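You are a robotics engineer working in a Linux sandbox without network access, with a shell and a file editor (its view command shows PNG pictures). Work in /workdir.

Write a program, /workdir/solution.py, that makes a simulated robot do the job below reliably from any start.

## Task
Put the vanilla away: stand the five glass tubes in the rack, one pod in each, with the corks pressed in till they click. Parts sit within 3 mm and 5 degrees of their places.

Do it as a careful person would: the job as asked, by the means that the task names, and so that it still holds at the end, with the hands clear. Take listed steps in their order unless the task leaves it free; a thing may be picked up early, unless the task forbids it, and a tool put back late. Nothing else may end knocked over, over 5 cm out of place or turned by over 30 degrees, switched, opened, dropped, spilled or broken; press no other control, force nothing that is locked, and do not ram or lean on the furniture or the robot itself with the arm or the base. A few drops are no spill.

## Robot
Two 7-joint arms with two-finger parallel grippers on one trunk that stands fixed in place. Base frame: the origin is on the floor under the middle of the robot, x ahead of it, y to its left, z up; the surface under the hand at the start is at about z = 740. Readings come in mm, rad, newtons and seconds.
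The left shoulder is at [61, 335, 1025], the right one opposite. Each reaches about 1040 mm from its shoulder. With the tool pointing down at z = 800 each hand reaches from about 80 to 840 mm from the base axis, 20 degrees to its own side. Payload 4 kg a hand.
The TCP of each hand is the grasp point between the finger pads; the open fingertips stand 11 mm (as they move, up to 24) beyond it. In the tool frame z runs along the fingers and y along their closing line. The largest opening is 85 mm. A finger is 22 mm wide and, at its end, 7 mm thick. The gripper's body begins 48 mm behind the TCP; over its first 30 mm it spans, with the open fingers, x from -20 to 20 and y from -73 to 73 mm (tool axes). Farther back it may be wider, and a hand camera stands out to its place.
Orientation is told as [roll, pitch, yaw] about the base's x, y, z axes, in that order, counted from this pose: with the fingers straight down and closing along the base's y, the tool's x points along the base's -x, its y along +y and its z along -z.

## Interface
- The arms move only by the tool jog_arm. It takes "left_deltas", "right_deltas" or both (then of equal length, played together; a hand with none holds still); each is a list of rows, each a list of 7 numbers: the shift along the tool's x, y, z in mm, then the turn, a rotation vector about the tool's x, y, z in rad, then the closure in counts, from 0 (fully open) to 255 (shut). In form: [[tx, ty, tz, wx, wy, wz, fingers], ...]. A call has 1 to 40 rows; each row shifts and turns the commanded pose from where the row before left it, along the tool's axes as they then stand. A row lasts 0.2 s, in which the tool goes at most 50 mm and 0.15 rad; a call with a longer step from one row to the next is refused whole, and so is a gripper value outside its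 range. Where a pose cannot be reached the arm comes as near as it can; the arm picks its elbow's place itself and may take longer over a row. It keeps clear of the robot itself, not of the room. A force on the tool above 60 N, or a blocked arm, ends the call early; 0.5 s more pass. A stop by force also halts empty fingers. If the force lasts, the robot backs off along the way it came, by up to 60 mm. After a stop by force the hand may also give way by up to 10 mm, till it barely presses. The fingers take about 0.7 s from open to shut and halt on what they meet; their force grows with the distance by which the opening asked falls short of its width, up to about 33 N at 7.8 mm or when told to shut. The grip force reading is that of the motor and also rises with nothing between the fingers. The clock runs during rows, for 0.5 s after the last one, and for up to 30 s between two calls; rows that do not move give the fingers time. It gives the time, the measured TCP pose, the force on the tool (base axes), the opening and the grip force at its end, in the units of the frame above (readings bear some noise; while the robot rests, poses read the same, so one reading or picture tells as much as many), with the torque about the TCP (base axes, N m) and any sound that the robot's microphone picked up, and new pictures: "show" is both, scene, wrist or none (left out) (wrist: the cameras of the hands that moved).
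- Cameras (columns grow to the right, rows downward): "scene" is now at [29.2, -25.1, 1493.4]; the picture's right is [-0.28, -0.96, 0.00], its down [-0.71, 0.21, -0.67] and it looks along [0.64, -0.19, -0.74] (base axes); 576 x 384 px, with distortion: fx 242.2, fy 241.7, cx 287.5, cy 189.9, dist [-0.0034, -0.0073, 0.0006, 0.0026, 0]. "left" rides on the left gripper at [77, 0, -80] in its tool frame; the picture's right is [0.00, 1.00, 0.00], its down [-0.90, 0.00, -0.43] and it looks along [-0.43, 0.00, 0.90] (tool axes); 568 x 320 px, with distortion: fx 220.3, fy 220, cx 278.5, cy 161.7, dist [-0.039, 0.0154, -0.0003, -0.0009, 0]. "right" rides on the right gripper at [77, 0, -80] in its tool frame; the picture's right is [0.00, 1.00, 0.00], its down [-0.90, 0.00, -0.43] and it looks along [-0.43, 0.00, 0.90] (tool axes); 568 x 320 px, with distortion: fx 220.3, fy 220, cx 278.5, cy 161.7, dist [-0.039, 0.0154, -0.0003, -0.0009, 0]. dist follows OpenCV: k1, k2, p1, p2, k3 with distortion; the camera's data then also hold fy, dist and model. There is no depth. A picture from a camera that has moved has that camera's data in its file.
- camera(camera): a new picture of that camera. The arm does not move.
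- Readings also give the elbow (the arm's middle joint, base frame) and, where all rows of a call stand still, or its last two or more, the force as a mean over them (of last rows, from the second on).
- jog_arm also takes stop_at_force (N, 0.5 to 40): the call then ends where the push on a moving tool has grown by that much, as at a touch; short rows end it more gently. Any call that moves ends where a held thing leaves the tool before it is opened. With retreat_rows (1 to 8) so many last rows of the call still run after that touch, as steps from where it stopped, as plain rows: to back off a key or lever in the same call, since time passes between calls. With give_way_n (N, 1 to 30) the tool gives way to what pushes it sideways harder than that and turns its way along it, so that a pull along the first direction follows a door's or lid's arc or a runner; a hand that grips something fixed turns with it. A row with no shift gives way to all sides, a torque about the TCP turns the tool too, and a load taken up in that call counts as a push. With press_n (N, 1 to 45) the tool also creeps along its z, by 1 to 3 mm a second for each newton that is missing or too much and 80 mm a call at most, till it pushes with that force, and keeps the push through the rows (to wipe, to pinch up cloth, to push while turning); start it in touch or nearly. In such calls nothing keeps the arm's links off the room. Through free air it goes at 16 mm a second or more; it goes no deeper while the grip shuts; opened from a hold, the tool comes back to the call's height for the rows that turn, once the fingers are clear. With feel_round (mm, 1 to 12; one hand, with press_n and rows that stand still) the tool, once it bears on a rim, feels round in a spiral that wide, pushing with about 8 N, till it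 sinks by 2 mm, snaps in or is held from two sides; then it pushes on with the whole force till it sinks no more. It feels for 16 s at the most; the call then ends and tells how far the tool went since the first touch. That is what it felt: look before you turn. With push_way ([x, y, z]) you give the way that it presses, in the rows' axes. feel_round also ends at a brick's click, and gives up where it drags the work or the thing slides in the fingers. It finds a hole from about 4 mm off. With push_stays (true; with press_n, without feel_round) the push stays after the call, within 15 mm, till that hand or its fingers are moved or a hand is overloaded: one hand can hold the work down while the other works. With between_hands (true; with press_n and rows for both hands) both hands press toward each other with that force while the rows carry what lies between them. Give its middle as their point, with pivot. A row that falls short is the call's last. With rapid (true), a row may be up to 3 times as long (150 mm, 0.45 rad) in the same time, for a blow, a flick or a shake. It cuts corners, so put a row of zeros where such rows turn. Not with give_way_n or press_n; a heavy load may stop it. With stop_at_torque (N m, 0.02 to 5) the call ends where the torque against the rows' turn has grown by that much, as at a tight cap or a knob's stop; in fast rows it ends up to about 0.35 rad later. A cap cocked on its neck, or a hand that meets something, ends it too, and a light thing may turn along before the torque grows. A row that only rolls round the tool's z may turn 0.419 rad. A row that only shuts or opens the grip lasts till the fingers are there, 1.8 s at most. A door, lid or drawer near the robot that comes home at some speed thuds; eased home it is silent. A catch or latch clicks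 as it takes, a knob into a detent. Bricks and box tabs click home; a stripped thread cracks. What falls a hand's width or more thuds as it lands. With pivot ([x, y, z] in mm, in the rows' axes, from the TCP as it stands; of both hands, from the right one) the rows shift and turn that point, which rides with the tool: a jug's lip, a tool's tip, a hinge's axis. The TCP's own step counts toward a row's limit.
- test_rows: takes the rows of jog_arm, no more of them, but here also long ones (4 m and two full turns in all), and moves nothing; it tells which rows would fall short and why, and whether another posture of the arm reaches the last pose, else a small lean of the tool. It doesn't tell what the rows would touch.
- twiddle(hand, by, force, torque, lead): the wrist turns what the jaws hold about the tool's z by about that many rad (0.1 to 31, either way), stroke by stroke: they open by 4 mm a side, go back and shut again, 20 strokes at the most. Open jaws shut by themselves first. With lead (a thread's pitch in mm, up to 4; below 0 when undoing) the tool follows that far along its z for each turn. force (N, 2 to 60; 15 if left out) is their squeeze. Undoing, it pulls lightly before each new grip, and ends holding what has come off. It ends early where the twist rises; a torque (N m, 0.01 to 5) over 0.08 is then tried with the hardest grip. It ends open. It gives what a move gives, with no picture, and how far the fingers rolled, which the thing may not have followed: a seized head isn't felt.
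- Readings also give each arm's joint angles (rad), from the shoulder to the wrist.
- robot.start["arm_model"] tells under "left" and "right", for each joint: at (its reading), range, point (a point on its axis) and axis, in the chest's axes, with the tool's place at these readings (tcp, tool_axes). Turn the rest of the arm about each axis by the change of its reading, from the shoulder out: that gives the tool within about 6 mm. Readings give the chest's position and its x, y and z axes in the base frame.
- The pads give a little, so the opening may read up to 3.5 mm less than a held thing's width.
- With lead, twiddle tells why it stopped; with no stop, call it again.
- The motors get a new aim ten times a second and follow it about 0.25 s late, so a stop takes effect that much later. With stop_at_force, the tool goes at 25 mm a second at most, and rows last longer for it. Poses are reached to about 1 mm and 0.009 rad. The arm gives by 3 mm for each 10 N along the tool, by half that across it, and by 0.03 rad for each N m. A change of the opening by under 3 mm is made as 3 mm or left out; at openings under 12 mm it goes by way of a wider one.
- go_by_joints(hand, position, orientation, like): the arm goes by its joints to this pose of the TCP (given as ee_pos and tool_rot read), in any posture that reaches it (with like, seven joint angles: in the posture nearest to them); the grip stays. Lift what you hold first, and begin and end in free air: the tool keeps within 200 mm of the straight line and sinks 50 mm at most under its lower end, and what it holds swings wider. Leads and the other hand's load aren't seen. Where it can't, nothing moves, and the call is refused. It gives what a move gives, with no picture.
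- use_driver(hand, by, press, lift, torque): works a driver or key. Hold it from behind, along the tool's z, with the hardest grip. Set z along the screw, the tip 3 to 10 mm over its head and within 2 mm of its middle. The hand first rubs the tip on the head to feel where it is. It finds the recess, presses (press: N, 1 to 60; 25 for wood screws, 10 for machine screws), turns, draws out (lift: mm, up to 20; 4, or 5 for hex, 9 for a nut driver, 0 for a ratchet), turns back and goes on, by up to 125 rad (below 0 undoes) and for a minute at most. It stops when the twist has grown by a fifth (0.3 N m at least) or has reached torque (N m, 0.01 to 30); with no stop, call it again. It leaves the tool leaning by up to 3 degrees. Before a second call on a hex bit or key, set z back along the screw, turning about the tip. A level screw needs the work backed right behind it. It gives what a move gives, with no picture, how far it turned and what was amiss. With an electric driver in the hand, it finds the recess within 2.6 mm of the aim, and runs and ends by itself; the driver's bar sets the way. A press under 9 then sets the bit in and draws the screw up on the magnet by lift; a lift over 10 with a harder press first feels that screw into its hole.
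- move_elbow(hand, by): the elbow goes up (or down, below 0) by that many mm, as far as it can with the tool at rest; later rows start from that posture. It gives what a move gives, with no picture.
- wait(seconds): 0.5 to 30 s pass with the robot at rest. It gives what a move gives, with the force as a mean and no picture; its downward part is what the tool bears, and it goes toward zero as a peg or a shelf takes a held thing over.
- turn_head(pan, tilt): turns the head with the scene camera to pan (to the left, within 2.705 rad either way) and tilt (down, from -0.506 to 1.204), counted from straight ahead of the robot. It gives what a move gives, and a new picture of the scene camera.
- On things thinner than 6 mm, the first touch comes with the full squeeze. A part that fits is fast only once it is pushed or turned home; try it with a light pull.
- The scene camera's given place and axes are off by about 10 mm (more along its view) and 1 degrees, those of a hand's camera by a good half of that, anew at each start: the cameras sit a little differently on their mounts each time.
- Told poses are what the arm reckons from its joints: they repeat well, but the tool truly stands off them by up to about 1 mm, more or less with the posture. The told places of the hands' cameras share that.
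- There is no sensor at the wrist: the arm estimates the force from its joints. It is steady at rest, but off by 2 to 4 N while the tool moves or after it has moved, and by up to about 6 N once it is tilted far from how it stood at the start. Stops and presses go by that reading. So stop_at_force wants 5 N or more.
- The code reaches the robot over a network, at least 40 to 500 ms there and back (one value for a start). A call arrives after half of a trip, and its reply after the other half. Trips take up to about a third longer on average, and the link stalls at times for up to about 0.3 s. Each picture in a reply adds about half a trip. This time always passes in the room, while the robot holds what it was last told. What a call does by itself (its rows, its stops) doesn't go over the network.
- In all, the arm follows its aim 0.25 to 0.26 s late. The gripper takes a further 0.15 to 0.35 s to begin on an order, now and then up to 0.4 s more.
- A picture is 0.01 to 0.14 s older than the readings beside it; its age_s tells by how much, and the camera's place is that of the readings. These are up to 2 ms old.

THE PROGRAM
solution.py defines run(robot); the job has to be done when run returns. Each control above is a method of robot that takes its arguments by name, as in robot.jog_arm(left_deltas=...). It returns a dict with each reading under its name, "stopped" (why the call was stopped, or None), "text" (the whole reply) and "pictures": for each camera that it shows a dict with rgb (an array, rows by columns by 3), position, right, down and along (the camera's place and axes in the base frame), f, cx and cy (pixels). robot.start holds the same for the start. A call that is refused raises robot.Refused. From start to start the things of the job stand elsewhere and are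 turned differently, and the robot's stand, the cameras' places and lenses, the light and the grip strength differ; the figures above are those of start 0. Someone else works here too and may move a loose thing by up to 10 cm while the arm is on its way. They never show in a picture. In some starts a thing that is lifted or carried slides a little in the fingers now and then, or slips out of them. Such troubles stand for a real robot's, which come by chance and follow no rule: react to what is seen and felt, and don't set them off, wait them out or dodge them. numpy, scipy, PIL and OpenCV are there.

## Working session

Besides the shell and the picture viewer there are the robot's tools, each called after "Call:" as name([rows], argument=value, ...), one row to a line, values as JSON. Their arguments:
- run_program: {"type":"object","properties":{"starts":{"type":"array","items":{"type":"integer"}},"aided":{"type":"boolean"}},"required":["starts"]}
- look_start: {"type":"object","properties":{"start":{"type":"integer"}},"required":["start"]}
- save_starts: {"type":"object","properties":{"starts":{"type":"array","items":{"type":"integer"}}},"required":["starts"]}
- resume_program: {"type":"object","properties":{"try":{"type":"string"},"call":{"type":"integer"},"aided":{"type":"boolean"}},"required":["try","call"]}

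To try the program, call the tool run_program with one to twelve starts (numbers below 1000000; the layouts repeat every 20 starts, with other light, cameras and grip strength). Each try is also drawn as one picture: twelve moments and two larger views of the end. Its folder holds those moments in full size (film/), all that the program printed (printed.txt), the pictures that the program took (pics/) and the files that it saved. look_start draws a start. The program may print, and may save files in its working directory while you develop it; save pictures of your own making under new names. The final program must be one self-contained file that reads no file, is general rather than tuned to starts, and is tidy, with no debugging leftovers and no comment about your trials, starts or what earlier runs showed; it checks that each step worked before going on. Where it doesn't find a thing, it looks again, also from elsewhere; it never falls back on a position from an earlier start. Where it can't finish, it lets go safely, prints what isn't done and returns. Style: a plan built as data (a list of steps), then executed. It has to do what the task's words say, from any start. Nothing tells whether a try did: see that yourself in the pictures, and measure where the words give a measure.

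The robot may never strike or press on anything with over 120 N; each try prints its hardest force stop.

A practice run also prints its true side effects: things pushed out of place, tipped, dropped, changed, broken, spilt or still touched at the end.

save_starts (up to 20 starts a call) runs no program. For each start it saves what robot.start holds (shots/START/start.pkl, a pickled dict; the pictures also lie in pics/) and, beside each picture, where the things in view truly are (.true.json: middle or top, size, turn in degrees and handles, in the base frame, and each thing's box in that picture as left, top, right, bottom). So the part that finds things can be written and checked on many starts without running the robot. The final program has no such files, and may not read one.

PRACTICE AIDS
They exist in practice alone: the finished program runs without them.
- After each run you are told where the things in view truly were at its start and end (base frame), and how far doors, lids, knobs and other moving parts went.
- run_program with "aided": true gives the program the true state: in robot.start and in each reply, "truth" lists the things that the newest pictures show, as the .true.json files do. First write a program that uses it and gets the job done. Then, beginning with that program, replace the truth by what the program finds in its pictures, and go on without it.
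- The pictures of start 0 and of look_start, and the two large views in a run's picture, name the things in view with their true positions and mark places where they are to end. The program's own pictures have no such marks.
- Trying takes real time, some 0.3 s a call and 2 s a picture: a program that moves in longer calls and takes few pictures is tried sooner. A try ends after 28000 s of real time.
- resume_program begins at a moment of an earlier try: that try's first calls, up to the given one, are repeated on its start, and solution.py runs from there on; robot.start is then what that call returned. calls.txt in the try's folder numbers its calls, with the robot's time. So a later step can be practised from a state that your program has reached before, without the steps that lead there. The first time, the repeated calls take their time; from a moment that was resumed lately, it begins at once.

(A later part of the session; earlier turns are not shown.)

```bash
cd /workdir && cat src/f_scene.py src/g_grasp.py
```

```text
# ---------------------------------------------------------------- what is where

FLAT_SPREAD = [3, 3, 0.01, 0.01, 0.01, 2]
TRAYS = ("board", "tray")
# How a part rests, as (tilt from upright, height of its middle over the surface).
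RESTS = {"tube": ((90, 16.5), (90, 12.0)),
         "pod": ((90, 14.5), (90, 2.5), (85, 8.0), (95, 8.0), (80, 14.0), (100, 14.0), (75, 20.0), (105, 20.0)),
         "cork": ((0, 13.5), (180, 13.5), (90, 13.3), (67, 13.1))}
PLACED_HEIGHT = {"tube": 98.0, "pod": 89.0, "cork": 180.5}
# The least mean support for a thing to count as seen.
SEEN = {"rack": 0.2, "table": 0.1, "tray": 0.15, "board": 0.15, "card": 0.2, "tube": 0.25, "pod": 0.25, "cork": 0.14,
        "held": 0.28, "placed tube": 0.18, "placed cork": 0.25, "mount": 0.3}


class Scene:
    """The fixtures, the parts that lie about, and the (kind, hole) of those that are in place."""

    def __init__(self):
        self.fixtures, self.loose, self.placed, self.doubts = {}, [], set(), []

    @property
    def rack(self):
        return self.fixtures["rack"]

    def goal(self, kind, hole):
        return Part.resting(kind, self.rack.hole(hole, PLACED_HEIGHT[kind]), self.rack.normal)

    def standing(self, but=None):
        """The tubes and corks in the rack, except those at one hole."""
        return [self.goal(kind, hole) for kind, hole in sorted(self.placed) if kind != "pod" and hole != but]

    def obstacles(self, but=None):
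        return [*self.fixtures.values(), *self.loose, *self.standing(but)]

    def level(self, place):
        """The height of the surface under a place."""
        trays = [self.fixtures[kind] for kind in TRAYS if kind in self.fixtures]
        return BOARD if any(tray.gap(at_height(place, TABLE + 5)) < 4 for tray in trays) else TABLE

    def open_table(self, rim, kinds, margin):
        """Which cells of the map lie on the table within its rim, and off these fixtures by the margin."""
        allowed = self.fixtures["table"].gap(map_cells(TABLE - 50)) < -rim
        for kind in kinds:
            allowed &= self.fixtures[kind].gap(map_cells(TABLE + 5)) > margin
        return allowed

    def guesses(self, views, kind):
        """The likeliest places of a fixture."""
        allowed, heights = 1.0, (-10, 0, 10) if kind == "rack" else (0,)
        turns = {"rack": range(-50, 51, 2), "table": range(-8, 9), "card": range(-25, 26)}.get(kind, range(-30, 31, 2))
        if kind == "card":
            allowed = (map_cells(TABLE) - self.rack.centre)[..., 0] > 100
        elif kind in TRAYS:
            allowed = self.open_table(45, ("rack", *TRAYS[:TRAYS.index(kind)]), 85)
            allowed = allowed * likeness(kind, top_map(views, BOARD)[1])
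        shapes = [Fixture(kind, UP * (TABLE + z), normal) for normal in turns for z in heights]
        return [replace(guess, centre=at_height(guess.centre, TABLE))
                for _, guess in proposals(views, shapes, 3, 30, allowed)]

    def find_fixture(self, views, kind):
        rivals = self.guesses(views, kind) + ([self.fixtures[kind]] if kind in self.fixtures else [])
        found, support = best_fit(rivals, views, self.standing(), grid((X, 3, 1.5), (Y, 3, 1.5)), FLAT_SPREAD)
        if support < SEEN[kind]:
            raise Setback(f"the {kind} was not found")
        self.fixtures[kind] = found

    def find_parts(self, views, kind, count):
        """The `count` likeliest loose parts of a kind, the surest first."""
        table, allowed = self.fixtures["table"], self.open_table(8 if kind == "cork" else 30, ("rack", "card"), 3)
        if kind == "cork":
            shapes = [Part.resting(kind, UP * (level + 13.5), 0, tilt) for level in (TABLE, BOARD) for tilt in (0, 180)]
            shapes += [Part.resting(kind, UP * (TABLE + 16), az, 80) for az in range(0, 360, 20)]
        else:
            shapes = [Part.resting(kind, UP * (TABLE + z), az, 90) for az in range(0, 360, 4) for z in (25, 9)]
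        if kind == "pod":  # shadows along the fixtures' edges look much like pods
            edges = np.vstack([self.fixtures[name].edges(UP)[:, 0, :2] for name in ("rack", *TRAYS)])
            allowed &= np.isinf(KDTree(edges).query(map_cells(TABLE)[..., :2], distance_upper_bound=11)[0])
        found = []
        for match, rough in proposals(views, shapes, count + 4, 24 if kind == "cork" else 35, allowed):
            near = [view for view in views if view.sees(rough.centre[None], [self.rack])[0]]
            near = sorted(near, key=lambda view: -steepness(view.eye, rough.centre))[:3]
            part, support = self.identify(rough, near, 8, math.inf)
            doubts = sum(dist(place[:2], part.centre[:2]) < 15 for place in self.doubts)
            doubts += table.gap(at_height(rough.centre, TABLE - 50)) > -25  # the table's edge can mimic an outline
            found.append((match * support / (1 + doubts), part))
        parts = []
        for score, part in sorted(found, key=lambda entry: -entry[0]):
            if score > 0 and all(dist(part.centre, other.centre) > 1.5 * RADIUS[kind] + 5 for other in parts):
                parts.append(part)
        return parts[:count]

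    def take_stock(self, views, in_hand):
        for kind in ("rack", "table", *TRAYS, "card"):
            self.find_fixture(views, kind)
        self.loose = []
        for kind in RESTS:
            count = 5 - sum(placed == kind for placed, _ in self.placed) - in_hand.count(kind)
            self.loose += self.find_parts(views, kind, count) if count else []

    def identify(self, rough, views, reach, bias):
        """How a part rests within `reach` of its rough place, and its mean support.

        A cork that rests otherwise than thought has to fit better by `bias`, and a slanting pod by a little.
        """
        kind, way = rough.kind, heading(rough.az)
        level, solids = self.level(rough.centre), [self.rack, *self.standing()]
        if kind == "cork":
            ways = [(az, *rest) for rest in RESTS[kind] for az in (range(0, 360, 20) if rest[0] % 180 else (0,))]
            offsets, spread = grid((X, reach, 1.5), (Y, reach, 1.5)), [3, 3, 1, 0.1, 0.1, 8]
        else:
            ways = [(rough.az + az + flip, *rest) for rest in RESTS[kind] for az in (-2.5, 0, 2.5) for flip in (0, 180)]
            offsets, spread = grid((way, 2 * reach, 2), (np.cross(UP, way), reach, 1.5)), [3, 3, 2, 0.5, 0.5, 3]

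        def favour(rival):
            if kind == "pod":
                return -5.0 * (abs(rival.axis[2]) > 0.05)
            return -bias if kind == "cork" and angle(rival.axis, rough.axis) > 30 else 0.0

        rivals = [Part.resting(kind, at_height(rough.centre, level + height), az, tilt) for az, tilt, height in ways]
        rivals = [rival for rival in rivals if favour(rival) > -math.inf]
        found, support = best_fit(rivals, views, solids, offsets, spread, favour=favour)
        return found, support * (kind != "pod" or is_dark(found, views))

    def doubt(self, part, trouble):
        """Think less of what is seen at this part's place from now on. Gives the exception to raise."""
        self.doubts.append(part.centre)
        return Lost(f"the {part.kind} {trouble}")

    def look_again(self, part, views):
        """A loose part as close views show it; the last of them has to bear it out, and the rack's place too."""
        self.check_rack(views[-1])
        found, support = self.identify(part, views, 9, 5 / len(views))
        if support < SEEN[part.kind]:
            raise self.doubt(part, "is not where it was seen")
        self.loose[self.loose.index(part)] = found
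        self.check(found, views[-1])
        return found

    def check(self, part, view):
        """Make sure that a loose part still lies where it was found."""
        offsets = grid((X, 1.5, 0.75), (Y, 1.5, 0.75))
        if best_fit([part], [view], [self.rack], offsets, [1, 1, 0.3, 0.1, 0.1, 0.5])[1] < 0.75 * SEEN[part.kind]:
            raise self.doubt(part, "has been moved")

    def check_rack(self, view):
        """Make sure that the rack still stands where it was found, if the view shows enough of it."""
        if len(supports(self.rack, sightings(self.rack, [view], self.standing()))) >= 40:
            offsets = grid((X, 3, 1), (Y, 3, 1))
            if best_fit([self.rack], [view], self.standing(), offsets, FLAT_SPREAD)[1] < SEEN["rack"]:
                raise Lost("the rack has been moved")

    def follow_rack(self, views, solids):
        """Keep up with the rack where it has been nudged."""
        offsets = grid((X, 4, 1), (Y, 4, 1))
        found, support = best_fit([self.rack], views, [*solids, *self.standing()], offsets, FLAT_SPREAD)
        if support < SEEN["rack"]:
            raise Lost("the rack is not where it was seen")
        self.fixtures["rack"] = self.rack.toward(found, 1.0 if dist(found.centre, self.rack.centre) > 3 else 0.5)

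    def in_hand(self, held, pose, views, pivot):
        """How the held part sits in the fingers, where it may have slid or turned."""
        part, R = held.from_tool(*pose), pose[1]
        rivals = [part.pivoted(pivot, turn(R[:, 1], a)) for a in (-8, -4, 0, 4, 8)]
        offsets = grid((R[:, 0], 9, 1), (R[:, 2], 7, 1))
        spread = [3, 0.5, 3, 0.3, 3, 2 if held.kind == "pod" else 0.3]
        found, support = best_fit(rivals, views, [self.rack], offsets, spread, np.kron(np.eye(2), R.T))
        slid = np.linalg.norm((found.foot - part.foot) * [1, 1, held.kind != "pod"])
        return found.to_tool(*pose) if support > SEEN["held"] and slid > 3 else held

    def shows(self, view, kind, hole):
        """Whether a view from nearby shows a part in its place."""
        goal = self.goal(kind, hole)
        if kind == "pod":
            return darkness(view, goal.centre) > 0.28
        offsets = grid((X, 2, 1), (Y, 2, 1))
        return best_fit([goal], [view], [self.rack], offsets, [2, 2, 2, 1, 1, 0.1])[1] > SEEN[f"placed {kind}"]


# ---------------------------------------------------------------- ways to take and to place a part

GRAB = {"tube": 25.0, "pod": 25.5, "cork": 6.0}
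OPENING = {"tube": 35.0, "pod": 22.0, "cork": 39.0}
GRIP_WIDTH = {"tube": (21.0, 27.0), "pod": (3.5, 11.0), "cork": (23.5, 29.0)}
# By how much the fingers may stay short of a full grip, where they would touch what the part lies on.
SHALLOWS = {"tube": (0, 3, 5.5, 8), "pod": (0, 3, *np.arange(5.5, 10.1, 0.5)), "cork": (0, 3, 5.5, 8)}
ENTRY = {"tube": RACK_TOP, "pod": MOUTH, "cork": MOUTH}
HOVER, FINGER_HALF_WIDTH = 22.0, 11.0
# From which side the hand comes to the rack: degrees off its normal, toward the arm's own side.
SWINGS = (45, 55, 35, 65, 20, 75, 0, 90, -20)
# With less bend than this (rad) the wrist is near its singularity and strays from straight lines.
WRIST_BEND = 0.3


@dataclass(eq=False)
class Grasp:
    """A pose to close the fingers in, and the part as they will then hold it, in the tool frame."""
    side: str
    p: np.ndarray
    R: np.ndarray
    held: Part

    def hover(self, height=70):
        return within_reach(self.side, self.p + UP * height, self.R), self.R

    def way_out(self, obstacles):
        """The room that hand and part keep as they rise; a stretched arm has to draw in for that."""
        cloud = np.vstack([hand_cloud(round(2 * RADIUS[self.held.kind])), self.held.cloud()])
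        return clearance([self.hover(height) for height in range(70, 251, 30)], cloud, obstacles)

    def is_like(self, other, mm, degrees):
        return self.side == other.side and dist(self.p, other.p) < mm and apart(self.R, other.R) < degrees


def pinched(part):
    """A part in the tool frame as the closing pads leave it: centred between them and parallel to them."""
    s = GRAB[part.kind]
    tangent = unit(part.along(s + 1) - part.along(s - 1))
    part = part.pivoted(s, spin(np.cross(tangent, unit(tangent * [1, 0, 1]))))
    return part.shifted([0, -part.along(s)[1], 0, 0, 0, 0])


def upright_tilt(held):
    """The hand's tilt at which the held part stands upright."""
    return math.degrees(math.atan2(held.axis[0], -held.axis[2]))


def styles(part):
    """The hand's (flip, tilt, bank about the part's axis) for which the pads close across the part."""
    if part.kind != "cork":
        return product((0, 180) if part.kind == "pod" else (0,), (0, -12, 8), (0, 8, -8, 15, -15, 25, -25))
    if part.lying:
        return product((0, 180), (0, -15, 15, -30, 30, 45), (0, 15, -15))
    return product((0,), (12, 25) if part.axis[2] > 0 else (45, -30), range(-180, 180, 30))


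def grasps(part, obstacles, like=None):
    """The grasps of a part that are within reach and touch nothing else, the best first."""
    near = [thing for thing in obstacles if thing is not part and thing.gap(part.centre) < 220]
    shut, rated = hand_cloud(round(RADIUS[part.kind])), []
    cloud = np.vstack([hand_cloud(round(OPENING[part.kind])), shut[shut[:, 2] > 0]])
    for flip, tilt, bank in styles(part):
        R = turn(part.axis, bank) @ tool_axes(part.az + flip, tilt)
        taken = replace(part, axis=-part.axis) if part.kind == "pod" and flip else part
        for shallow in SHALLOWS[part.kind]:
            p = taken.along(GRAB[part.kind]) - R[:, 2] * PINCH + UP * shallow
            room = clearance([(p + UP * z, R) for z in (0, 15, 35, 70)], cloud, near)
            if room > 0.4:
                break
        for side in SIDES:
            grasp = Grasp(side, p, R, pinched(taken.to_tool(p, R)))
            postures = [posture(side, *pose) for pose in ((p, R), (p + UP * 30, R), grasp.hover())]
            if room > 0.4 and all(q is not None for q in postures) and grasp.way_out(near) > min(room, 4):
                cost = 1.2 * shallow - min(room, 5) + 0.04 * angle(R[:, 2], -UP) + 0.01 * abs(azimuth(R[:, 0]))
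                cost += 2 * (abs(postures[0][5]) < WRIST_BEND) - 0.01 * OUTWARD[side] * p[1]
                cost += 0.03 * abs(upright_tilt(grasp.held)) * (part.kind == "cork")
                if like:
                    cost += 0.03 * apart(like.R, R) + 2 * (side != like.side)
                rated.append((cost, grasp))
    return [grasp for _, grasp in sorted(rated, key=lambda entry: entry[0])]


def depth(held):
    """How far the held part's foot has to go in beyond its entry; a pod goes as far as the fingers let it."""
    if held.kind == "pod":
        return (UP * PINCH - held.foot) @ held.axis - FINGER_HALF_WIDTH
    return ENTRY[held.kind] - PLACED_HEIGHT[held.kind] + HALF_LENGTH[held.kind] - (held.kind == "cork")


def handy(side, poses, cloud, obstacles, margin, bend=0.0):
    """Whether the arm reaches all these poses, and keeps the margin there."""
    postures = (posture(side, *pose) for pose in poses)
    return all(q is not None and abs(q[5]) >= bend for q in postures) and clearance(poses, cloud, obstacles) > margin


def placing(side, held, scene, hole, swings=SWINGS, like=None):
    """The first handy pose that holds the part upright just over its entry, or None. Axes near `like` come first."""
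    tilt, cloud = upright_tilt(held), hand_cloud(round(OPENING[held.kind]))
    if not -70 < tilt < 105:
        return None
    ways = [tool_axes(scene.rack.normal - OUTWARD[side] * swing + 180 * (tilt < -20), tilt) for swing in swings]
    ways = [spin(np.cross(R @ held.axis, UP)) @ R for R in ways]
    familiar = [(0, R) for R in ways if like is not None and apart(R, like) < 9]
    for bend, R in familiar + list(product((WRIST_BEND, 0), ways)):
        p = scene.rack.hole(hole, ENTRY[held.kind] + HOVER) - R @ held.foot
        column = [(p - UP * z, R) for z in (-15, HOVER, HOVER + depth(held) - 7)]
        if handy(side, column, cloud, scene.obstacles(but=hole), 3, bend):
            return p, R
    return None


def resting_place(arm, scene):
    """A pose that sets the held part down on a free spot: a cork as near upright as may be, the others flat."""
    held, cloud = arm.held, np.vstack([hand_cloud(60), arm.held.cloud()])
    tilt = np.clip(upright_tilt(held), -30, 45) if held.kind == "cork" else upright_tilt(held) - 90
    spots = [at_height(spot, TABLE) for spot in product(range(420, 760, 25), range(-450, 451, 25))]
    for spot in sorted(spots, key=lambda spot: dist(spot[:2], (540, OUTWARD[arm.side] * 130))):
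        if scene.fixtures["table"].gap(spot - UP * 50) > -49 or scene.fixtures["tray"].gap(spot) < 40:
            continue
        for az in (0, -45, 45, -90, 90):
            R = tool_axes(az + 180 * (tilt < -20), tilt)
            p = at_height(spot - R @ held.centre, scene.level(spot) - (cloud @ R.T)[:, 2].min())
            raised = [(p + UP * z, R) for z in (26, 60)]
            if posture(arm.side, p, R) is not None and handy(arm.side, raised, cloud, scene.obstacles(), 25):
                return p, R
    raise Setback(f"no free spot for the {held.kind}")
```

```bash
cd /workdir && cat src/h_job.py; cat dev/spy_plain.py; cat dev/inject.py
```

```text
# ---------------------------------------------------------------- the job

# Where each hand's camera surveys the table from, as (x, y toward the arm's own side).
LOOKOUTS = ((450, 330), (450, 110), (700, 110), (700, 330), (700, 510), (450, 510))
# How each hand's camera looks at the rack to be calibrated, as (swing, tilt, roll, distance).
CALIBRATION_LOOKS = ((20, 15, 0, 230), (40, 20, 80, 230), (30, 20, -70, 230), (50, 60, 0, 210))
SWING_HEIGHT = 1110.0
PRESS_EDGE, PRESS_TILT, PRESS_LIMIT = np.array([-FINGER_HALF_WIDTH, 0, FINGERTIP]), 25, 40.0


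class Job:
    """The two arms, what is known of the table, and the actions that the plan is made of."""

    def __init__(self, robot):
        self.arms = {side: Arm(robot, side) for side in SIDES}
        self.scene, self.stale, self.surveys, self.tries, self.failed_grasps = Scene(), True, 0, 0, []

    def other(self, arm):
        return next(other for other in self.arms.values() if other is not arm)

    def holder(self):
        return next((arm for arm in self.arms.values() if arm.held), None)

    def nearest_first(self, place):
        return sorted(self.arms.values(), key=lambda arm: -OUTWARD[arm.side] * place[1])

    # moving through free air

    def in_the_way(self, arm):
        """What can't make room for this arm: the things on the table, and the other arm if it holds a part."""
        other = self.other(arm)
        return self.scene.obstacles() + (other.limbs() if other.held else [])

    def way(self, arm, p, R, opening):
        """The lowest sweep to the pose that keeps clear of everything, or None. Near its ends less room will do."""
        obstacles, cloud = self.scene.obstacles() + self.other(arm).limbs(), arm.cloud(opening)
        ends = [(pose[0], clearance([pose], cloud, obstacles) - 1.5) for pose in (arm.aim, (p, R))]
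        lowest = (max if self.stale else min)(p[2], arm.aim[0][2])
        for height in np.arange(lowest, max(lowest, 1120) + 21, 20):
            if legs := arm.sweep(p, R, height):
                rise, cross, sink = legs
                margins = [min(22, *(room + 0.2 * dist(place, end) for end, room in ends)) for place, _ in cross]
                if (np.all(clearances(cross, cloud, obstacles) > margins)
                        and min((place + cloud @ axes.T)[:, 2].min() for place, axes in cross) > TABLE + 55
                        and all(clearance(leg, cloud, obstacles) > min(4, room)
                                for leg, (_, room) in zip((rise, sink), ends))):
                    return legs
        return None

    def travel(self, arm, p, R, opening=None):
        """Sweep to the pose; the other hand, if empty, makes room first."""
        other, opening = self.other(arm), arm.opening if opening is None or arm.held else opening
        if not other.held and (clearance([(p, R), (p - UP * 80, R)], arm.cloud(opening), other.limbs()) < 25
                               or not self.way(arm, p, R, opening)):
            self.park(other)
        self.sweep(arm, p, R, opening)

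    def sweep(self, arm, p, R, opening):
        legs = self.way(arm, p, R, opening)
        if legs is None:
            raise Hindered(f"no free way for the {arm.side} hand")
        rise, cross, sink = legs
        arm.opening = opening
        arm.follow(rise + cross, 4 if arm.held and angle(arm.aim[1][:, 2], R[:, 2]) > 40 else 40)
        if arm.is_awkward(*cross[-1], 0.35):
            self.ease(arm, *cross[-1])
        if arm.is_awkward(*cross[-1], 0.6):
            raise Hindered(f"the {arm.side} arm does not reach its pose with the elbow up")
        arm.follow(sink)

    def ease(self, arm, p, R):
        """Take a comfortable posture high over the pose, where the hand can swing freely, and come down again."""
        over, goal = (within_reach(arm.side, at_height(place, SWING_HEIGHT), axes) for place, axes in (arm.aim, (p, R)))
        q = posture(arm.side, goal, R)
        if q is None:
            return
        arm.follow(evenly(arm.side, [arm.aim, (over, arm.aim[1])]))
        stages = arm.swing(goal, R, q)
        if clearance([(place - UP * 50, axes) for place, axes, _ in stages], arm.cloud(), self.in_the_way(arm)) > 10:
            for stage in stages:
                arm.by_joints(*stage)
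        if arm.is_at(goal, R, 35, 5):
            arm.follow(evenly(arm.side, [arm.aim, (p, R)]))

    def park(self, arm):
        p, R = np.array([540.0, OUTWARD[arm.side] * 450, 1000]), tool_axes(0, 15)
        if not arm.is_at(p, R, 20, 10):
            self.sweep(arm, p, R, arm.opening)

    def go_to_one_of(self, arm, poses, opening, margin=15):
        """Travel to the first of the poses that is within reach and free. Tells whether there was one."""
        for p, R in poses:
            if handy(arm.side, [(p, R)], arm.cloud(opening), self.in_the_way(arm), margin):
                with suppress(Hindered):
                    self.travel(arm, p, R, opening)
                    return True
        return False

    # looking

    def survey(self):
        """Pictures of the whole table from above, each time from somewhat other places."""
        R, views = tool_axes(0, 25), []
        aside = heading(137 * self.surveys) * min(self.surveys, 1) * 30
        self.surveys += 1
        for arm, (x, y) in product(self.arms.values(), LOOKOUTS):
            eye = np.array([x, OUTWARD[arm.side] * y, 1150 if arm.held else 1085]) + aside
            if self.go_to_one_of(arm, [(within_reach(arm.side, eye - R @ CAMERA_PLACE, R), R)], FULL_OPENING):
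                views.append(arm.look())
        return views

    def calibrate(self):
        """Find the rack, learn from it how the hands' cameras sit, and find everything else."""
        self.scene, self.stale = Scene(), True
        views, racks = self.survey(), []
        for arm in self.arms.values():
            own = [view for view in views if view.side == arm.side]
            if not own:
                raise Lost(f"the {arm.side} hand can't look at the table")
            arm.mount = rough_mount(own)
        for view in views:
            view.remount(self.arms[view.side].mount)
        self.scene.find_fixture(views, "rack")
        rough = self.scene.rack
        for arm in self.arms.values():
            out, looks = OUTWARD[arm.side], []
            for swing, tilt, roll, distance in CALIBRATION_LOOKS:
                R = tool_axes(-out * (swing + 5 * self.tries), tilt, out * roll)
                p = rough.hole(2) - R @ (unit([-0.3, 0, 0.95]) * distance + CAMERA_PLACE)
                if self.go_to_one_of(arm, [(p, R), (p + UP * 30, R)], FULL_OPENING):
                    looks.append(arm.look())
            self.park(arm)
            if len(looks) < 2:
                raise Lost("the rack is out of reach")
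            arm.mount, rack, support = calibrate(looks, rough, arm.mount)
            if support < SEEN["mount"]:
                raise Lost(f"the {arm.side} camera does not see the rack clearly")
            racks.append(rack)
            views += looks
        if dist(racks[0].centre, racks[1].centre) > 4:
            raise Lost("the two cameras disagree about the rack")
        for view in views:
            view.remount(self.arms[view.side].mount)
        self.scene.fixtures["rack"] = racks[0].toward(racks[1], 0.5)
        self.scene.take_stock(views, [])
        self.stale = False

    def refresh(self):
        if self.stale:
            self.scene.take_stock(self.survey(), [arm.held.kind for arm in self.arms.values() if arm.held])
            self.stale = False

    def witness(self, arm, hole):
        """A picture of the hole from this arm's side, as a list that is empty where it can't get there."""
        out, rack, poses = OUTWARD[arm.side], self.scene.rack, []
        for distance, swing in product((185, 230), np.roll((45, 30, 60), -self.tries)):
            az = rack.normal - out * swing
            R = tool_axes(az - out * 5, 40, out * 90)
            poses.append((rack.hole(hole, RACK_TOP + 205) - heading(az) * distance - R @ CAMERA_PLACE, R))
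        return [arm.look()] if self.go_to_one_of(arm, poses, 10) else []

    def is_in_place(self, arms, kind, hole):
        """Whether the first of the arms that can look at the hole sees a part in its place there."""
        for arm in arms:
            for view in self.witness(arm, hole):
                return self.scene.shows(view, kind, hole)
        raise Setback(f"hole {hole + 1} can't be looked at")

    # taking

    def choose_grasp(self, part, hole, like=None):
        """The best grasp from which the part can go to its place, else the best at all, else None."""
        options = grasps(part, self.scene.obstacles(), like)
        options.sort(key=lambda grasp: sum(grasp.is_like(failed, 20, 5) for failed in self.failed_grasps))
        direct = (grasp for grasp in options if placing(grasp.side, grasp.held, self.scene, hole))
        return next(direct, options[0] if options else None)

    def take(self, kind, hole):
        """Pick up a part of this kind; gives the arm that holds it."""
        for part in self.scene.loose:
            if part.kind == kind and (grasp := self.choose_grasp(part, hole)):
                try:
                    return self.close_on(*self.approach(part, grasp, hole))
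                except Setback:
                    self.failed_grasps.append(grasp)
                    raise
        raise Lost(f"no {kind} was found that can be taken")

    def approach(self, part, grasp, hole):
        """Look at the part from aside and from over its grasp, till the grasp stays the same. Gives part and grasp."""
        arm, R, opening = self.arms[grasp.side], grasp.R, OPENING[part.kind]
        first = OUTWARD[arm.side] * (-1) ** self.tries
        asides = [(within_reach(arm.side, part.centre - R @ [-5, way * y, z], R), R)
                  for y, z in ((135, 115), (90, 115), (135, 160), (135, 210)) for way in (-first, first)]
        views = [arm.look()] if self.go_to_one_of(arm, asides, opening, 22) else []
        for _ in range(4):
            if views:
                part = self.scene.look_again(part, views[:1] + views[1:][-1:])
                hovered, grasp = grasp, self.choose_grasp(part, hole, grasp)
                if grasp is None:
                    raise self.scene.doubt(part, "can't be taken where it lies")
                if len(views) > 1 and grasp.is_like(hovered, 8, 8):
                    return part, grasp
            self.travel(self.arms[grasp.side], *grasp.hover(), opening)
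            views.append(self.arms[grasp.side].look())
        raise self.scene.doubt(part, "is seen differently at each look")

    def close_on(self, part, grasp):
        arm, kind = self.arms[grasp.side], part.kind
        arm.steer(grasp.p + UP * 28, grasp.R)
        try:
            if arm.feel_down(28) > 4:
                raise self.scene.doubt(part, "has something in the way of the fingers")
            lowest = arm.pose()[0][2] + (0.5 if arm.reply["stopped"] else 0.0)
            arm.steer(at_height(grasp.p, max(grasp.p[2], lowest)), grasp.R)
            self.scene.check(part, arm.look())
            p, R = arm.pose()
            if not GRIP_WIDTH[kind][0] < arm.grip(0) < GRIP_WIDTH[kind][1]:
                arm.grip(OPENING[kind])
                raise self.scene.doubt(part, "is not felt between the fingers")
            self.scene.loose.remove(part)
            arm.held = pinched(grasp.held.from_tool(grasp.p, grasp.R).to_tool(p, R))
        finally:
            arm.shift(UP * 50)
        return arm

    # placing

    def line_up(self, arm, hole):
        """Bring the held part over its entry, and see how it sits in the fingers and where the rack stands."""
        swings = np.roll(SWINGS, -(self.tries // 2))
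        for looks in range(5):
            pose = placing(arm.side, arm.held, self.scene, hole, swings, arm.aim[1] if looks else None)
            if pose is None:
                return False
            if looks and arm.is_at(*pose, 7, 5):
                arm.steer(*pose)
                return True
            self.travel(arm, *pose)
            views = self.witness(self.other(arm), hole) if abs(upright_tilt(arm.held)) > 35 else []
            views.append(arm.look())
            self.scene.follow_rack(views, arm.limbs())
            arm.held = self.scene.in_hand(arm.held, arm.pose(), views, GRAB[arm.held.kind])
        raise Setback(f"the {arm.held.kind} is seen differently at each look")

    def insert(self, arm):
        """Lower the held part into its place, let go and draw back."""
        kind, top = arm.held.kind, arm.aim[0]
        beyond = {"tube": 6, "pod": 2, "cork": 4}[kind]
        short = arm.feel_down(HOVER + depth(arm.held) + beyond, 4 if kind == "cork" else 10) - beyond
        sunk = math.inf
        while short > 4 and sunk > 1:
            sunk = arm.push_down(min(20, 4 + round(short / 2)))
            short -= sunk
        if short > 5 and kind != "pod":
            short -= arm.push_down(2, feel_round=5)
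        if short > 5:
            arm.shift(top - arm.aim[0])
            raise Setback(f"the {kind} met something {short:.0f} mm above its place")
        arm.held = None
        arm.grip(OPENING[kind] - 4)
        arm.shift(UP * 10 - arm.aim[1][:, 2] * 55)

    def set_down(self, arm):
        p, R = resting_place(arm, self.scene)
        self.travel(arm, within_reach(arm.side, p + UP * 60, R), R)
        arm.steer(p + UP * 25, R)
        arm.feel_down(28, 4)
        part, arm.held = arm.held.from_tool(*arm.pose()), None
        arm.grip(60)
        arm.shift(UP * 70)
        self.scene.loose.insert(0, Part.resting(part.kind, part.centre, azimuth(part.axis), 90 * (part.axis[2] < 0.9)))

    def put(self, kind, hole):
        """Fetch a part and put it in its place; one that lies awkwardly is first set down another way."""
        arms = self.nearest_first(self.scene.rack.hole(hole))
        if (kind, hole) in self.scene.placed:
            return
        if not (self.tries and not self.holder() and self.is_in_place(arms, kind, hole)):
            self.refresh()
            arm = self.holder() or self.take(kind, hole)
            if not self.line_up(arm, hole):
                self.set_down(arm)
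                raise Setback(f"the {kind} had to be set down to be taken anew")
            self.insert(arm)
            self.scene.placed.add((kind, hole))
            if kind != "cork" and not self.is_in_place([self.other(arm), arm], kind, hole):
                self.scene.placed.remove((kind, hole))
                raise Lost(f"the {kind} is not seen in its place")
        self.scene.placed.add((kind, hole))

    def press(self, hole):
        """Press a cork in with the shut fingertips till it clicks."""
        self.put("cork", hole)
        self.refresh()
        top = self.scene.goal("cork", hole).top
        for arm, swing in product(self.nearest_first(top), SWINGS):
            R = tool_axes(self.scene.rack.normal - OUTWARD[arm.side] * swing, PRESS_TILT)
            p = top + UP * 15 - R @ PRESS_EDGE
            if handy(arm.side, [(p + UP * z, R) for z in (-10, 30)], hand_cloud(0), self.scene.obstacles(), 2):
                break
        else:
            raise Setback(f"cork {hole + 1} is out of reach")
        self.travel(arm, p + UP * 20, R, 0)
        arm.steer(p, R)
        start, idle, arm.heard = arm.aim[0], arm.read("wrist_force")[2], ""
        try:
            if abs(arm.feel_down(23, 4) - 8) > 5:
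                self.scene.placed.remove(("cork", hole))
                raise Lost("the cork is not felt where it should be")
            for _ in range(16):
                arm.shift(-UP * 2.5)
                if "snap" in arm.heard or arm.read("wrist_force")[2] - idle > PRESS_LIMIT:
                    break
            if "snap" not in arm.heard:
                raise Setback("the cork did not click")
        finally:
            arm.shift(start + UP * 20 - arm.aim[0])

    def let_go(self):
        if arm := self.holder():
            self.set_down(arm)

    def withdraw(self):
        self.let_go()
        for arm in self.arms.values():
            self.park(arm)


# ---------------------------------------------------------------- the plan

TRIES, MOST_FAILURES = 8, 2


@dataclass
class Step:
    name: str
    action: object
    arguments: tuple = ()
    needs: tuple = ()


def make_plan():
    """Tubes go in toward the left arm's side and pods toward the right arm's, so that the hands pass over nothing."""
    look = Step("find the rack and the parts", Job.calibrate)
    tubes = [Step(f"stand a tube in hole {k + 1}", Job.put, ("tube", k), (look,)) for k in range(5)]
    pods = [Step(f"put a pod in tube {k + 1}", Job.put, ("pod", k), (tubes[k],)) for k in range(5)]
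    plan = [look, *tubes, *reversed(pods)]
    for k in range(5):
        cork = Step(f"set a cork in tube {k + 1}", Job.put, ("cork", k), (pods[k],))
        plan += [cork, Step(f"press the cork of tube {k + 1} till it clicks", Job.press, (k,), (cork,))]
    return plan + [Step("take the hands clear", Job.withdraw)]


def attempt(robot, job, step):
    """Try a step till it works or the tries are used up. Tells whether it worked."""
    for job.tries in range(TRIES):
        try:
            step.action(job, *step.arguments)
            return True
        except (Setback, robot.Refused) as trouble:
            print(f"{step.name}: {trouble}")
            job.stale |= isinstance(trouble, Lost) or job.tries == TRIES // 2
    return False


def run(robot):
    job, plan, done, failed = Job(robot), make_plan(), [], []
    for step in plan:
        if all(need in done for need in step.needs) and (len(failed) < MOST_FAILURES or step is plan[-1]):
            (done if attempt(robot, job, step) else failed).append(step)
            attempt(robot, job, Step("let go", Job.let_go))
    missing = [step.name for step in plan if step not in done]
    print("Not done: " + "; ".join(missing) if missing else "All five tubes are filled and corked.")


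# ================= development only: logs against the truth, saves pictures
import pickle, time, traceback
KIND = {'glass tube': 'tube', 'whole vanilla pod': 'pod', 'cork stopper': 'cork', 'tube rack': 'rack'}
np.set_printoptions(suppress=True, precision=1, linewidth=200)
class Spy:
    def __init__(s, robot):
        s.r, s.start, s.Refused = robot, robot.start, robot.Refused; s.n = 0; s.last = dict(robot.start); s.tags = []; s.truth = None; s.job = None
        s.f = open('log.txt', 'w'); s.step = ''
    def log(s, *a):
        print(*a, file=s.f, flush=True)
    def __getattr__(s, name):
        def call(**kw):
            try: rep = getattr(s.r, name)(**kw)
            except s.Refused as e: s.log('REFUSED', name, e, kw if name == 'go_by_joints' else ''); s.n += 1; raise
            s.n += 1
            s.last.update({k: v for k, v in rep.items() if k != 'pictures'})
            side = kw.get('hand') or kw.get('camera') or ('left' if 'left_deltas' in kw else 'right')
            tag = s.tags[-1] if s.tags else ''
            if name == 'camera':
                pic = dict(rep['pictures'][side]); pic['png'] = cv2.imencode('.png', pic.pop('rgb'))[1]; s.truth = rep.get('truth')
                J = s.job; flat = lambda t: None if t is None else dict(vars(t))
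                state = dict(mount=J.arms[side].mount, fixtures={k: flat(v) for k, v in J.scene.fixtures.items()}, loose=[flat(p) for p in J.scene.loose], placed=set(J.scene.placed), held={h: flat(a.held) for h, a in J.arms.items()}, step=s.step)
                pickle.dump(dict(pic=pic, cam=side, tag=tag, truth=s.truth, state=state, readings={k: v for k, v in s.last.items() if k not in ('text', 'truth', 'arm_model')}), open(f'v{s.n:04d}_{tag}_{side}.pkl', 'wb'))
                s.log(f'  {s.n} PIC {tag} {side}')
            else:
                s.log(' ', s.n, rep['time_s'], name[:3], side[0], tag, len(kw.get(side + '_deltas', [])), rep[side + '_ee_pos'], 'w', rep[side + '_width'], 'F', rep[side + '_wrist_force'], np.round(rep[side + '_joint angles'], 2).tolist(), (rep['stopped'] or '')[:60], ('HEARD ' + str(rep['heard'])) if rep.get('heard') else '')
                if rep.get('heard') and rep['heard'] != 'snap': print('   heard', rep['heard'], 'at call', s.n, s.step, tag)
            return rep
        return call
    def err(s, thing):
        T = [t for t in s.truth or [] if KIND.get(t['name']) == thing.kind]
        if not T: return ''
        t = min(T, key=lambda t: dist(t['centre'], thing.centre)); c = np.array(t['centre']); c[2] = np.mean(t['foot_top_z'])
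        if thing.kind == 'rack': return f"err {(thing.centre - c)[:2]} {thing.normal - t['yaw'] - 90:.1f}"
        a = math.radians(t['tilt']); ax = heading(t['yaw'] + 90) * math.sin(a) + UP * math.cos(a); e = angle(ax, thing.axis)
        if thing.kind == 'pod' and e > 90: ax, e = -ax, 180 - e
        return f"err {thing.centre - c} {e:.1f}deg foot {thing.centre - c - (thing.axis - ax) * HALF_LENGTH[thing.kind]} (tilt {t['tilt']})"
SPY = None
def tagged(cls, name, tag=None, after=None):
    f = getattr(cls, name)
    def g(self, *a, **k):
        if tag: SPY.tags.append(tag)
        try: r = f(self, *a, **k)
        finally:
            if tag: SPY.tags.pop()
        if after: after(self, r, *a)
        return r
    setattr(cls, name, g)
for _n in ('survey', 'calibrate', 'witness', 'is_in_place', 'take', 'close_on', 'line_up', 'insert', 'set_down', 'press', 'park', 'ease'): tagged(Job, _n, _n.replace('_', ''))
tagged(Scene, 'take_stock', after=lambda sc, r, *a: [SPY.log('STOCK', P.kind, P.centre, round(getattr(P, 'normal', None) or 0, 1)) for P in [*sc.fixtures.values(), *sc.loose]])
tagged(Scene, 'follow_rack', after=lambda sc, r, *a: SPY.log('RACK', SPY.err(sc.rack)))
tagged(Scene, 'in_hand', after=lambda sc, r, held, pose, *a: SPY.log('HELD', held.kind, 'kept' if r is held else 'ADOPTED', 'prior', SPY.err(held.from_tool(*pose))))
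tagged(Arm, 'feel_down', after=lambda arm, r, drop, *a: SPY.log('FEEL', SPY.tags[-1], arm.held.kind if arm.held else '', f'drop {drop:.1f} left {r:.1f}'))
tagged(Arm, 'push_down', after=lambda arm, r, rows: SPY.log('PUSH', arm.held.kind, rows, f'sank {r:.1f}'))
_bf, _cal, _dk, _attempt, _run = best_fit, calibrate, darkness, attempt, run
def best_fit(*a, **k):
    r = _bf(*a, **k); import sys; fr = sys._getframe(1); who = fr.f_code.co_name
    if who == 'identify': who = fr.f_back.f_code.co_name
    SPY.log('FIT', who, r[0].kind, f'{r[1]:.2f}', r[0].centre, '' if isinstance(r[0], Fixture) else f'tilt {angle(r[0].axis, UP):.0f}', SPY.err(r[0]) if who != 'find_parts' else '')
    return r
def calibrate(*a):
    r = _cal(*a); SPY.log('CAL', r[0].round(2).tolist(), f'{r[2]:.2f}', SPY.err(r[1]), len(a[0])); return r
def darkness(*a):
    r = _dk(*a); SPY.log('DARK', f'{r:.2f}', SPY.err(Part.resting('pod', a[1]))); return r
def attempt(robot, job, step):
    SPY.job = job; SPY.step = step.name; SPY.log('STEP', step.name, 'cpu %.0f' % time.process_time())
    act = step.action
    def action(*a):
        try: return act(*a)
        except Exception as e:
            SPY.log('TROUBLE', type(e).__name__, e); print('   [call %d]' % SPY.n, end=' '); raise
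    return _attempt(robot, job, replace(step, action=action))
def run(robot):
    global SPY
    SPY = Spy(robot)
    try: _run(SPY)
    except Exception: traceback.print_exc(); SPY.log(traceback.format_exc())
    print('calls', SPY.n, 'time', SPY.last['time_s'], 'cpu %.0f' % time.process_time())
# ---- fault injection (development only)
_rng = None; _fired = set()
def once(key):
    if key in _fired: return False
    _fired.add(key); SPY.log('INJECT', key); return True
_hi = Hindered.__init__
def _hinit(self, *a): SPY.log('HINDERED', *a); _hi(self, *a)
Hindered.__init__ = _hinit
TRIES, MOST_FAILURES = 5, 1
_put = Job.put
def put(self, kind, hole):
    global _rng
    _rng = _rng or np.random.default_rng(int(abs(SPY.start['left_ee_pos'][0]) * 10))
    if (kind, hole) in (('tube', 2),) and once(('survey posture', hole)):
        R = tool_axes(0, 25); self.travel(self.arms['left'], np.array([450, 510, 1085.]) - R @ CAMERA_PLACE, R, 85); self.ease(self.arms['left'], *self.arms['left'].aim)
        self.scene.loose.sort(key=lambda p: -p.centre[1])
    return _put(self, kind, hole)
Job.put = put
_sw = Job.sweep
def sweep(self, arm, p, R, opening):
    if arm.held and SPY.tags[-1] == 'lineup' and SPY.step in ('put a pod in tube 2', 'set a cork in tube 4') and once(('drop', SPY.step)):
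        rise, cross, sink = self.way(arm, p, R, opening); rows = rise + cross
        arm.follow(rows[:int(_rng.uniform(0.15, 0.95) * len(rows))], 4)
        print('   drop at', arm.aim[0].round())
        arm.robot.jog_arm(**{arm.side + '_deltas': [[0] * 6 + [170 if arm.held.kind == 'pod' else 120]]}); arm.follow([arm.aim])
    return _sw(self, arm, p, R, opening)
Job.sweep = sweep
```

```bash
cd /workdir && cat runs/027_start7/printed.txt; grep -n -E "STEP|TROUBLE|INJECT|STOCK|HINDERED" runs/027_start7/log.txt | tail -120
```

```text
   drop at [ 566. -118. 1048.]
   heard thud at call 412 put a pod in tube 2 lineup
   [call 413] put a pod in tube 2: the pod slipped out of the right hand
   [call 671] set a cork in tube 4: the cork is not where it was seen
   [call 740] set a cork in tube 4: the cork is not where it was seen
   [call 791] set a cork in tube 4: no cork was found that can be taken
   [call 859] set a cork in tube 4: the cork is not where it was seen
   [call 914] set a cork in tube 4: the cork is not where it was seen
Not done: set a cork in tube 4; press the cork of tube 4 till it clicks; set a cork in tube 5; press the cork of tube 5 till it clicks
calls 916 time 1403.8 cpu 207
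1:STEP find the rack and the parts cpu 0
128:STOCK rack [550.   48.9 740. ] -14.4
129:STOCK table [699.  60. 740.] 0.1
130:STOCK board [ 557.9 -245.4  740. ] 0.2
131:STOCK tray [562.2 360.4 740. ] -4.1
132:STOCK card [757.7  29.  740. ] -6.3
133:STOCK tube [566.7 415.8 764.9] 0
134:STOCK tube [558.  304.5 766.2] 0
135:STOCK tube [562.6 360.  765.9] 0
136:STOCK tube [553.8 248.6 766.5] 0
137:STOCK tube [571.2 471.6 766.1] 0
138:STOCK pod [ 598.5 -150.3  763.9] 0
139:STOCK pod [ 598.4 -342.2  764.8] 0
140:STOCK pod [ 598.8 -294.3  764.8] 0
141:STOCK pod [ 598.5 -198.   765.1] 0
142:STOCK pod [ 598.3 -246.2  764.7] 0
143:STOCK cork [416.3  36.1 753.5] 0
144:STOCK cork [433.9 -87.5 753.7] 0
145:STOCK cork [ 464.  -413.4  754.2] 0
146:STOCK cork [660.8 404.9 763.6] 0
147:STOCK cork [ 542.5 -102.7  753.1] 0
148:STEP let go cpu 43
149:STEP stand a tube in hole 1 cpu 43
194:STEP let go cpu 45
195:STEP stand a tube in hole 2 cpu 45
246:STEP let go cpu 48
247:STEP stand a tube in hole 3 cpu 48
248:INJECT ('survey posture', 2)
305:STEP let go cpu 50
306:STEP stand a tube in hole 4 cpu 50
357:STEP let go cpu 52
358:STEP stand a tube in hole 5 cpu 52
406:STEP let go cpu 54
407:STEP put a pod in tube 5 cpu 54
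466:STEP let go cpu 60
467:STEP put a pod in tube 4 cpu 60
524:STEP let go cpu 65
525:STEP put a pod in tube 3 cpu 65
576:STEP let go cpu 70
577:STEP put a pod in tube 2 cpu 70
603:INJECT ('drop', 'put a pod in tube 2')
610:TROUBLE Lost the pod slipped out of the right hand
698:STOCK rack [550.3  48.6 740. ] -14.5
699:STOCK table [698.7  60.2 740. ] 0.0
700:STOCK board [ 557.7 -245.3  740. ] 0.1
701:STOCK tray [563.4 360.4 740. ] -4.1
702:STOCK card [758.  30. 740.] -6.2
703:STOCK pod [ 597.9 -342.5  765.2] 0
704:STOCK pod [630.4 -88.  748. ] 0
705:STOCK cork [433.4 -87.5 753.6] 0
706:STOCK cork [416.8  36.  754. ] 0
707:STOCK cork [ 463.8 -413.4  753.2] 0
708:STOCK cork [ 701.1 -157.6  753.4] 0
709:STOCK cork [ 510.8 -102.2  753.4] 0
762:STEP let go cpu 106
763:STEP put a pod in tube 1 cpu 106
818:STEP let go cpu 116
819:STEP set a cork in tube 1 cpu 116
854:STEP let go cpu 119
855:STEP press the cork of tube 1 till it clicks cpu 119
868:STEP let go cpu 119
869:STEP set a cork in tube 2 cpu 119
913:STEP let go cpu 122
914:STEP press the cork of tube 2 till it clicks cpu 122
926:STEP let go cpu 122
927:STEP set a cork in tube 3 cpu 122
966:STEP let go cpu 124
967:STEP press the cork of tube 3 till it clicks cpu 124
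980:STEP let go cpu 124
981:STEP set a cork in tube 4 cpu 124
988:TROUBLE Lost the cork is not where it was seen
1064:STOCK rack [549.7  47.7 740. ] -14.5
1065:STOCK table [698.7  60.1 740. ] 0.1
1066:STOCK board [ 558.3 -245.   740. ] 0.1
1067:STOCK tray [563.8 360.2 740. ] -4.0
1068:STOCK card [757.6  34.5 740. ] -6.1
1069:STOCK cork [ 701.5 -142.5  753.4] 0
1070:STOCK cork [ 406.2 -242.4  753.3] 0
1080:TROUBLE Lost the cork is not where it was seen
1144:STOCK rack [550.   48.3 740. ] -14.5
1145:STOCK table [699.1  59.9 740. ] 0.0
1146:STOCK board [ 558.4 -245.5  740. ] 0.1
1147:STOCK tray [564.1 360.  740. ] -4.2
1148:STOCK card [757.9  34.5 740. ] -6.2
1149:STOCK cork [ 503.5 -102.5  752.6] 0
1150:STOCK cork [ 541.8 -101.9  753.2] 0
1151:TROUBLE Lost no cork was found that can be taken
1229:STOCK rack [550.2  48.3 740. ] -14.4
1230:STOCK table [698.6  60.1 740. ] 0.1
1231:STOCK board [ 557.9 -245.2  740. ] 0.1
1232:STOCK tray [563.2 360.2 740. ] -4.1
1233:STOCK card [758.   31.5 740. ] -6.2
1234:STOCK cork [ 541.  -101.8  753.1] 0
1235:STOCK cork [361.2 621.4 753.6] 0
1240:TROUBLE Lost the cork is not where it was seen
1302:STOCK rack [549.9  47.5 740. ] -14.5
1303:STOCK table [699.   60.3 740. ] 0.1
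1304:STOCK board [ 558.2 -245.3  740. ] 0.1
1305:STOCK tray [563.5 359.9 740. ] -4.1
1306:STOCK card [757.7  33.  740. ] -6.1
1307:STOCK cork [ 543.  -103.1  753.4] 0
1308:STOCK cork [ 416.  -278.8  753.2] 0
1319:TROUBLE Lost the cork is not where it was seen
1320:STEP let go cpu 207
1321:STEP take the hands clear cpu 207
1324:STEP let go cpu 207
```

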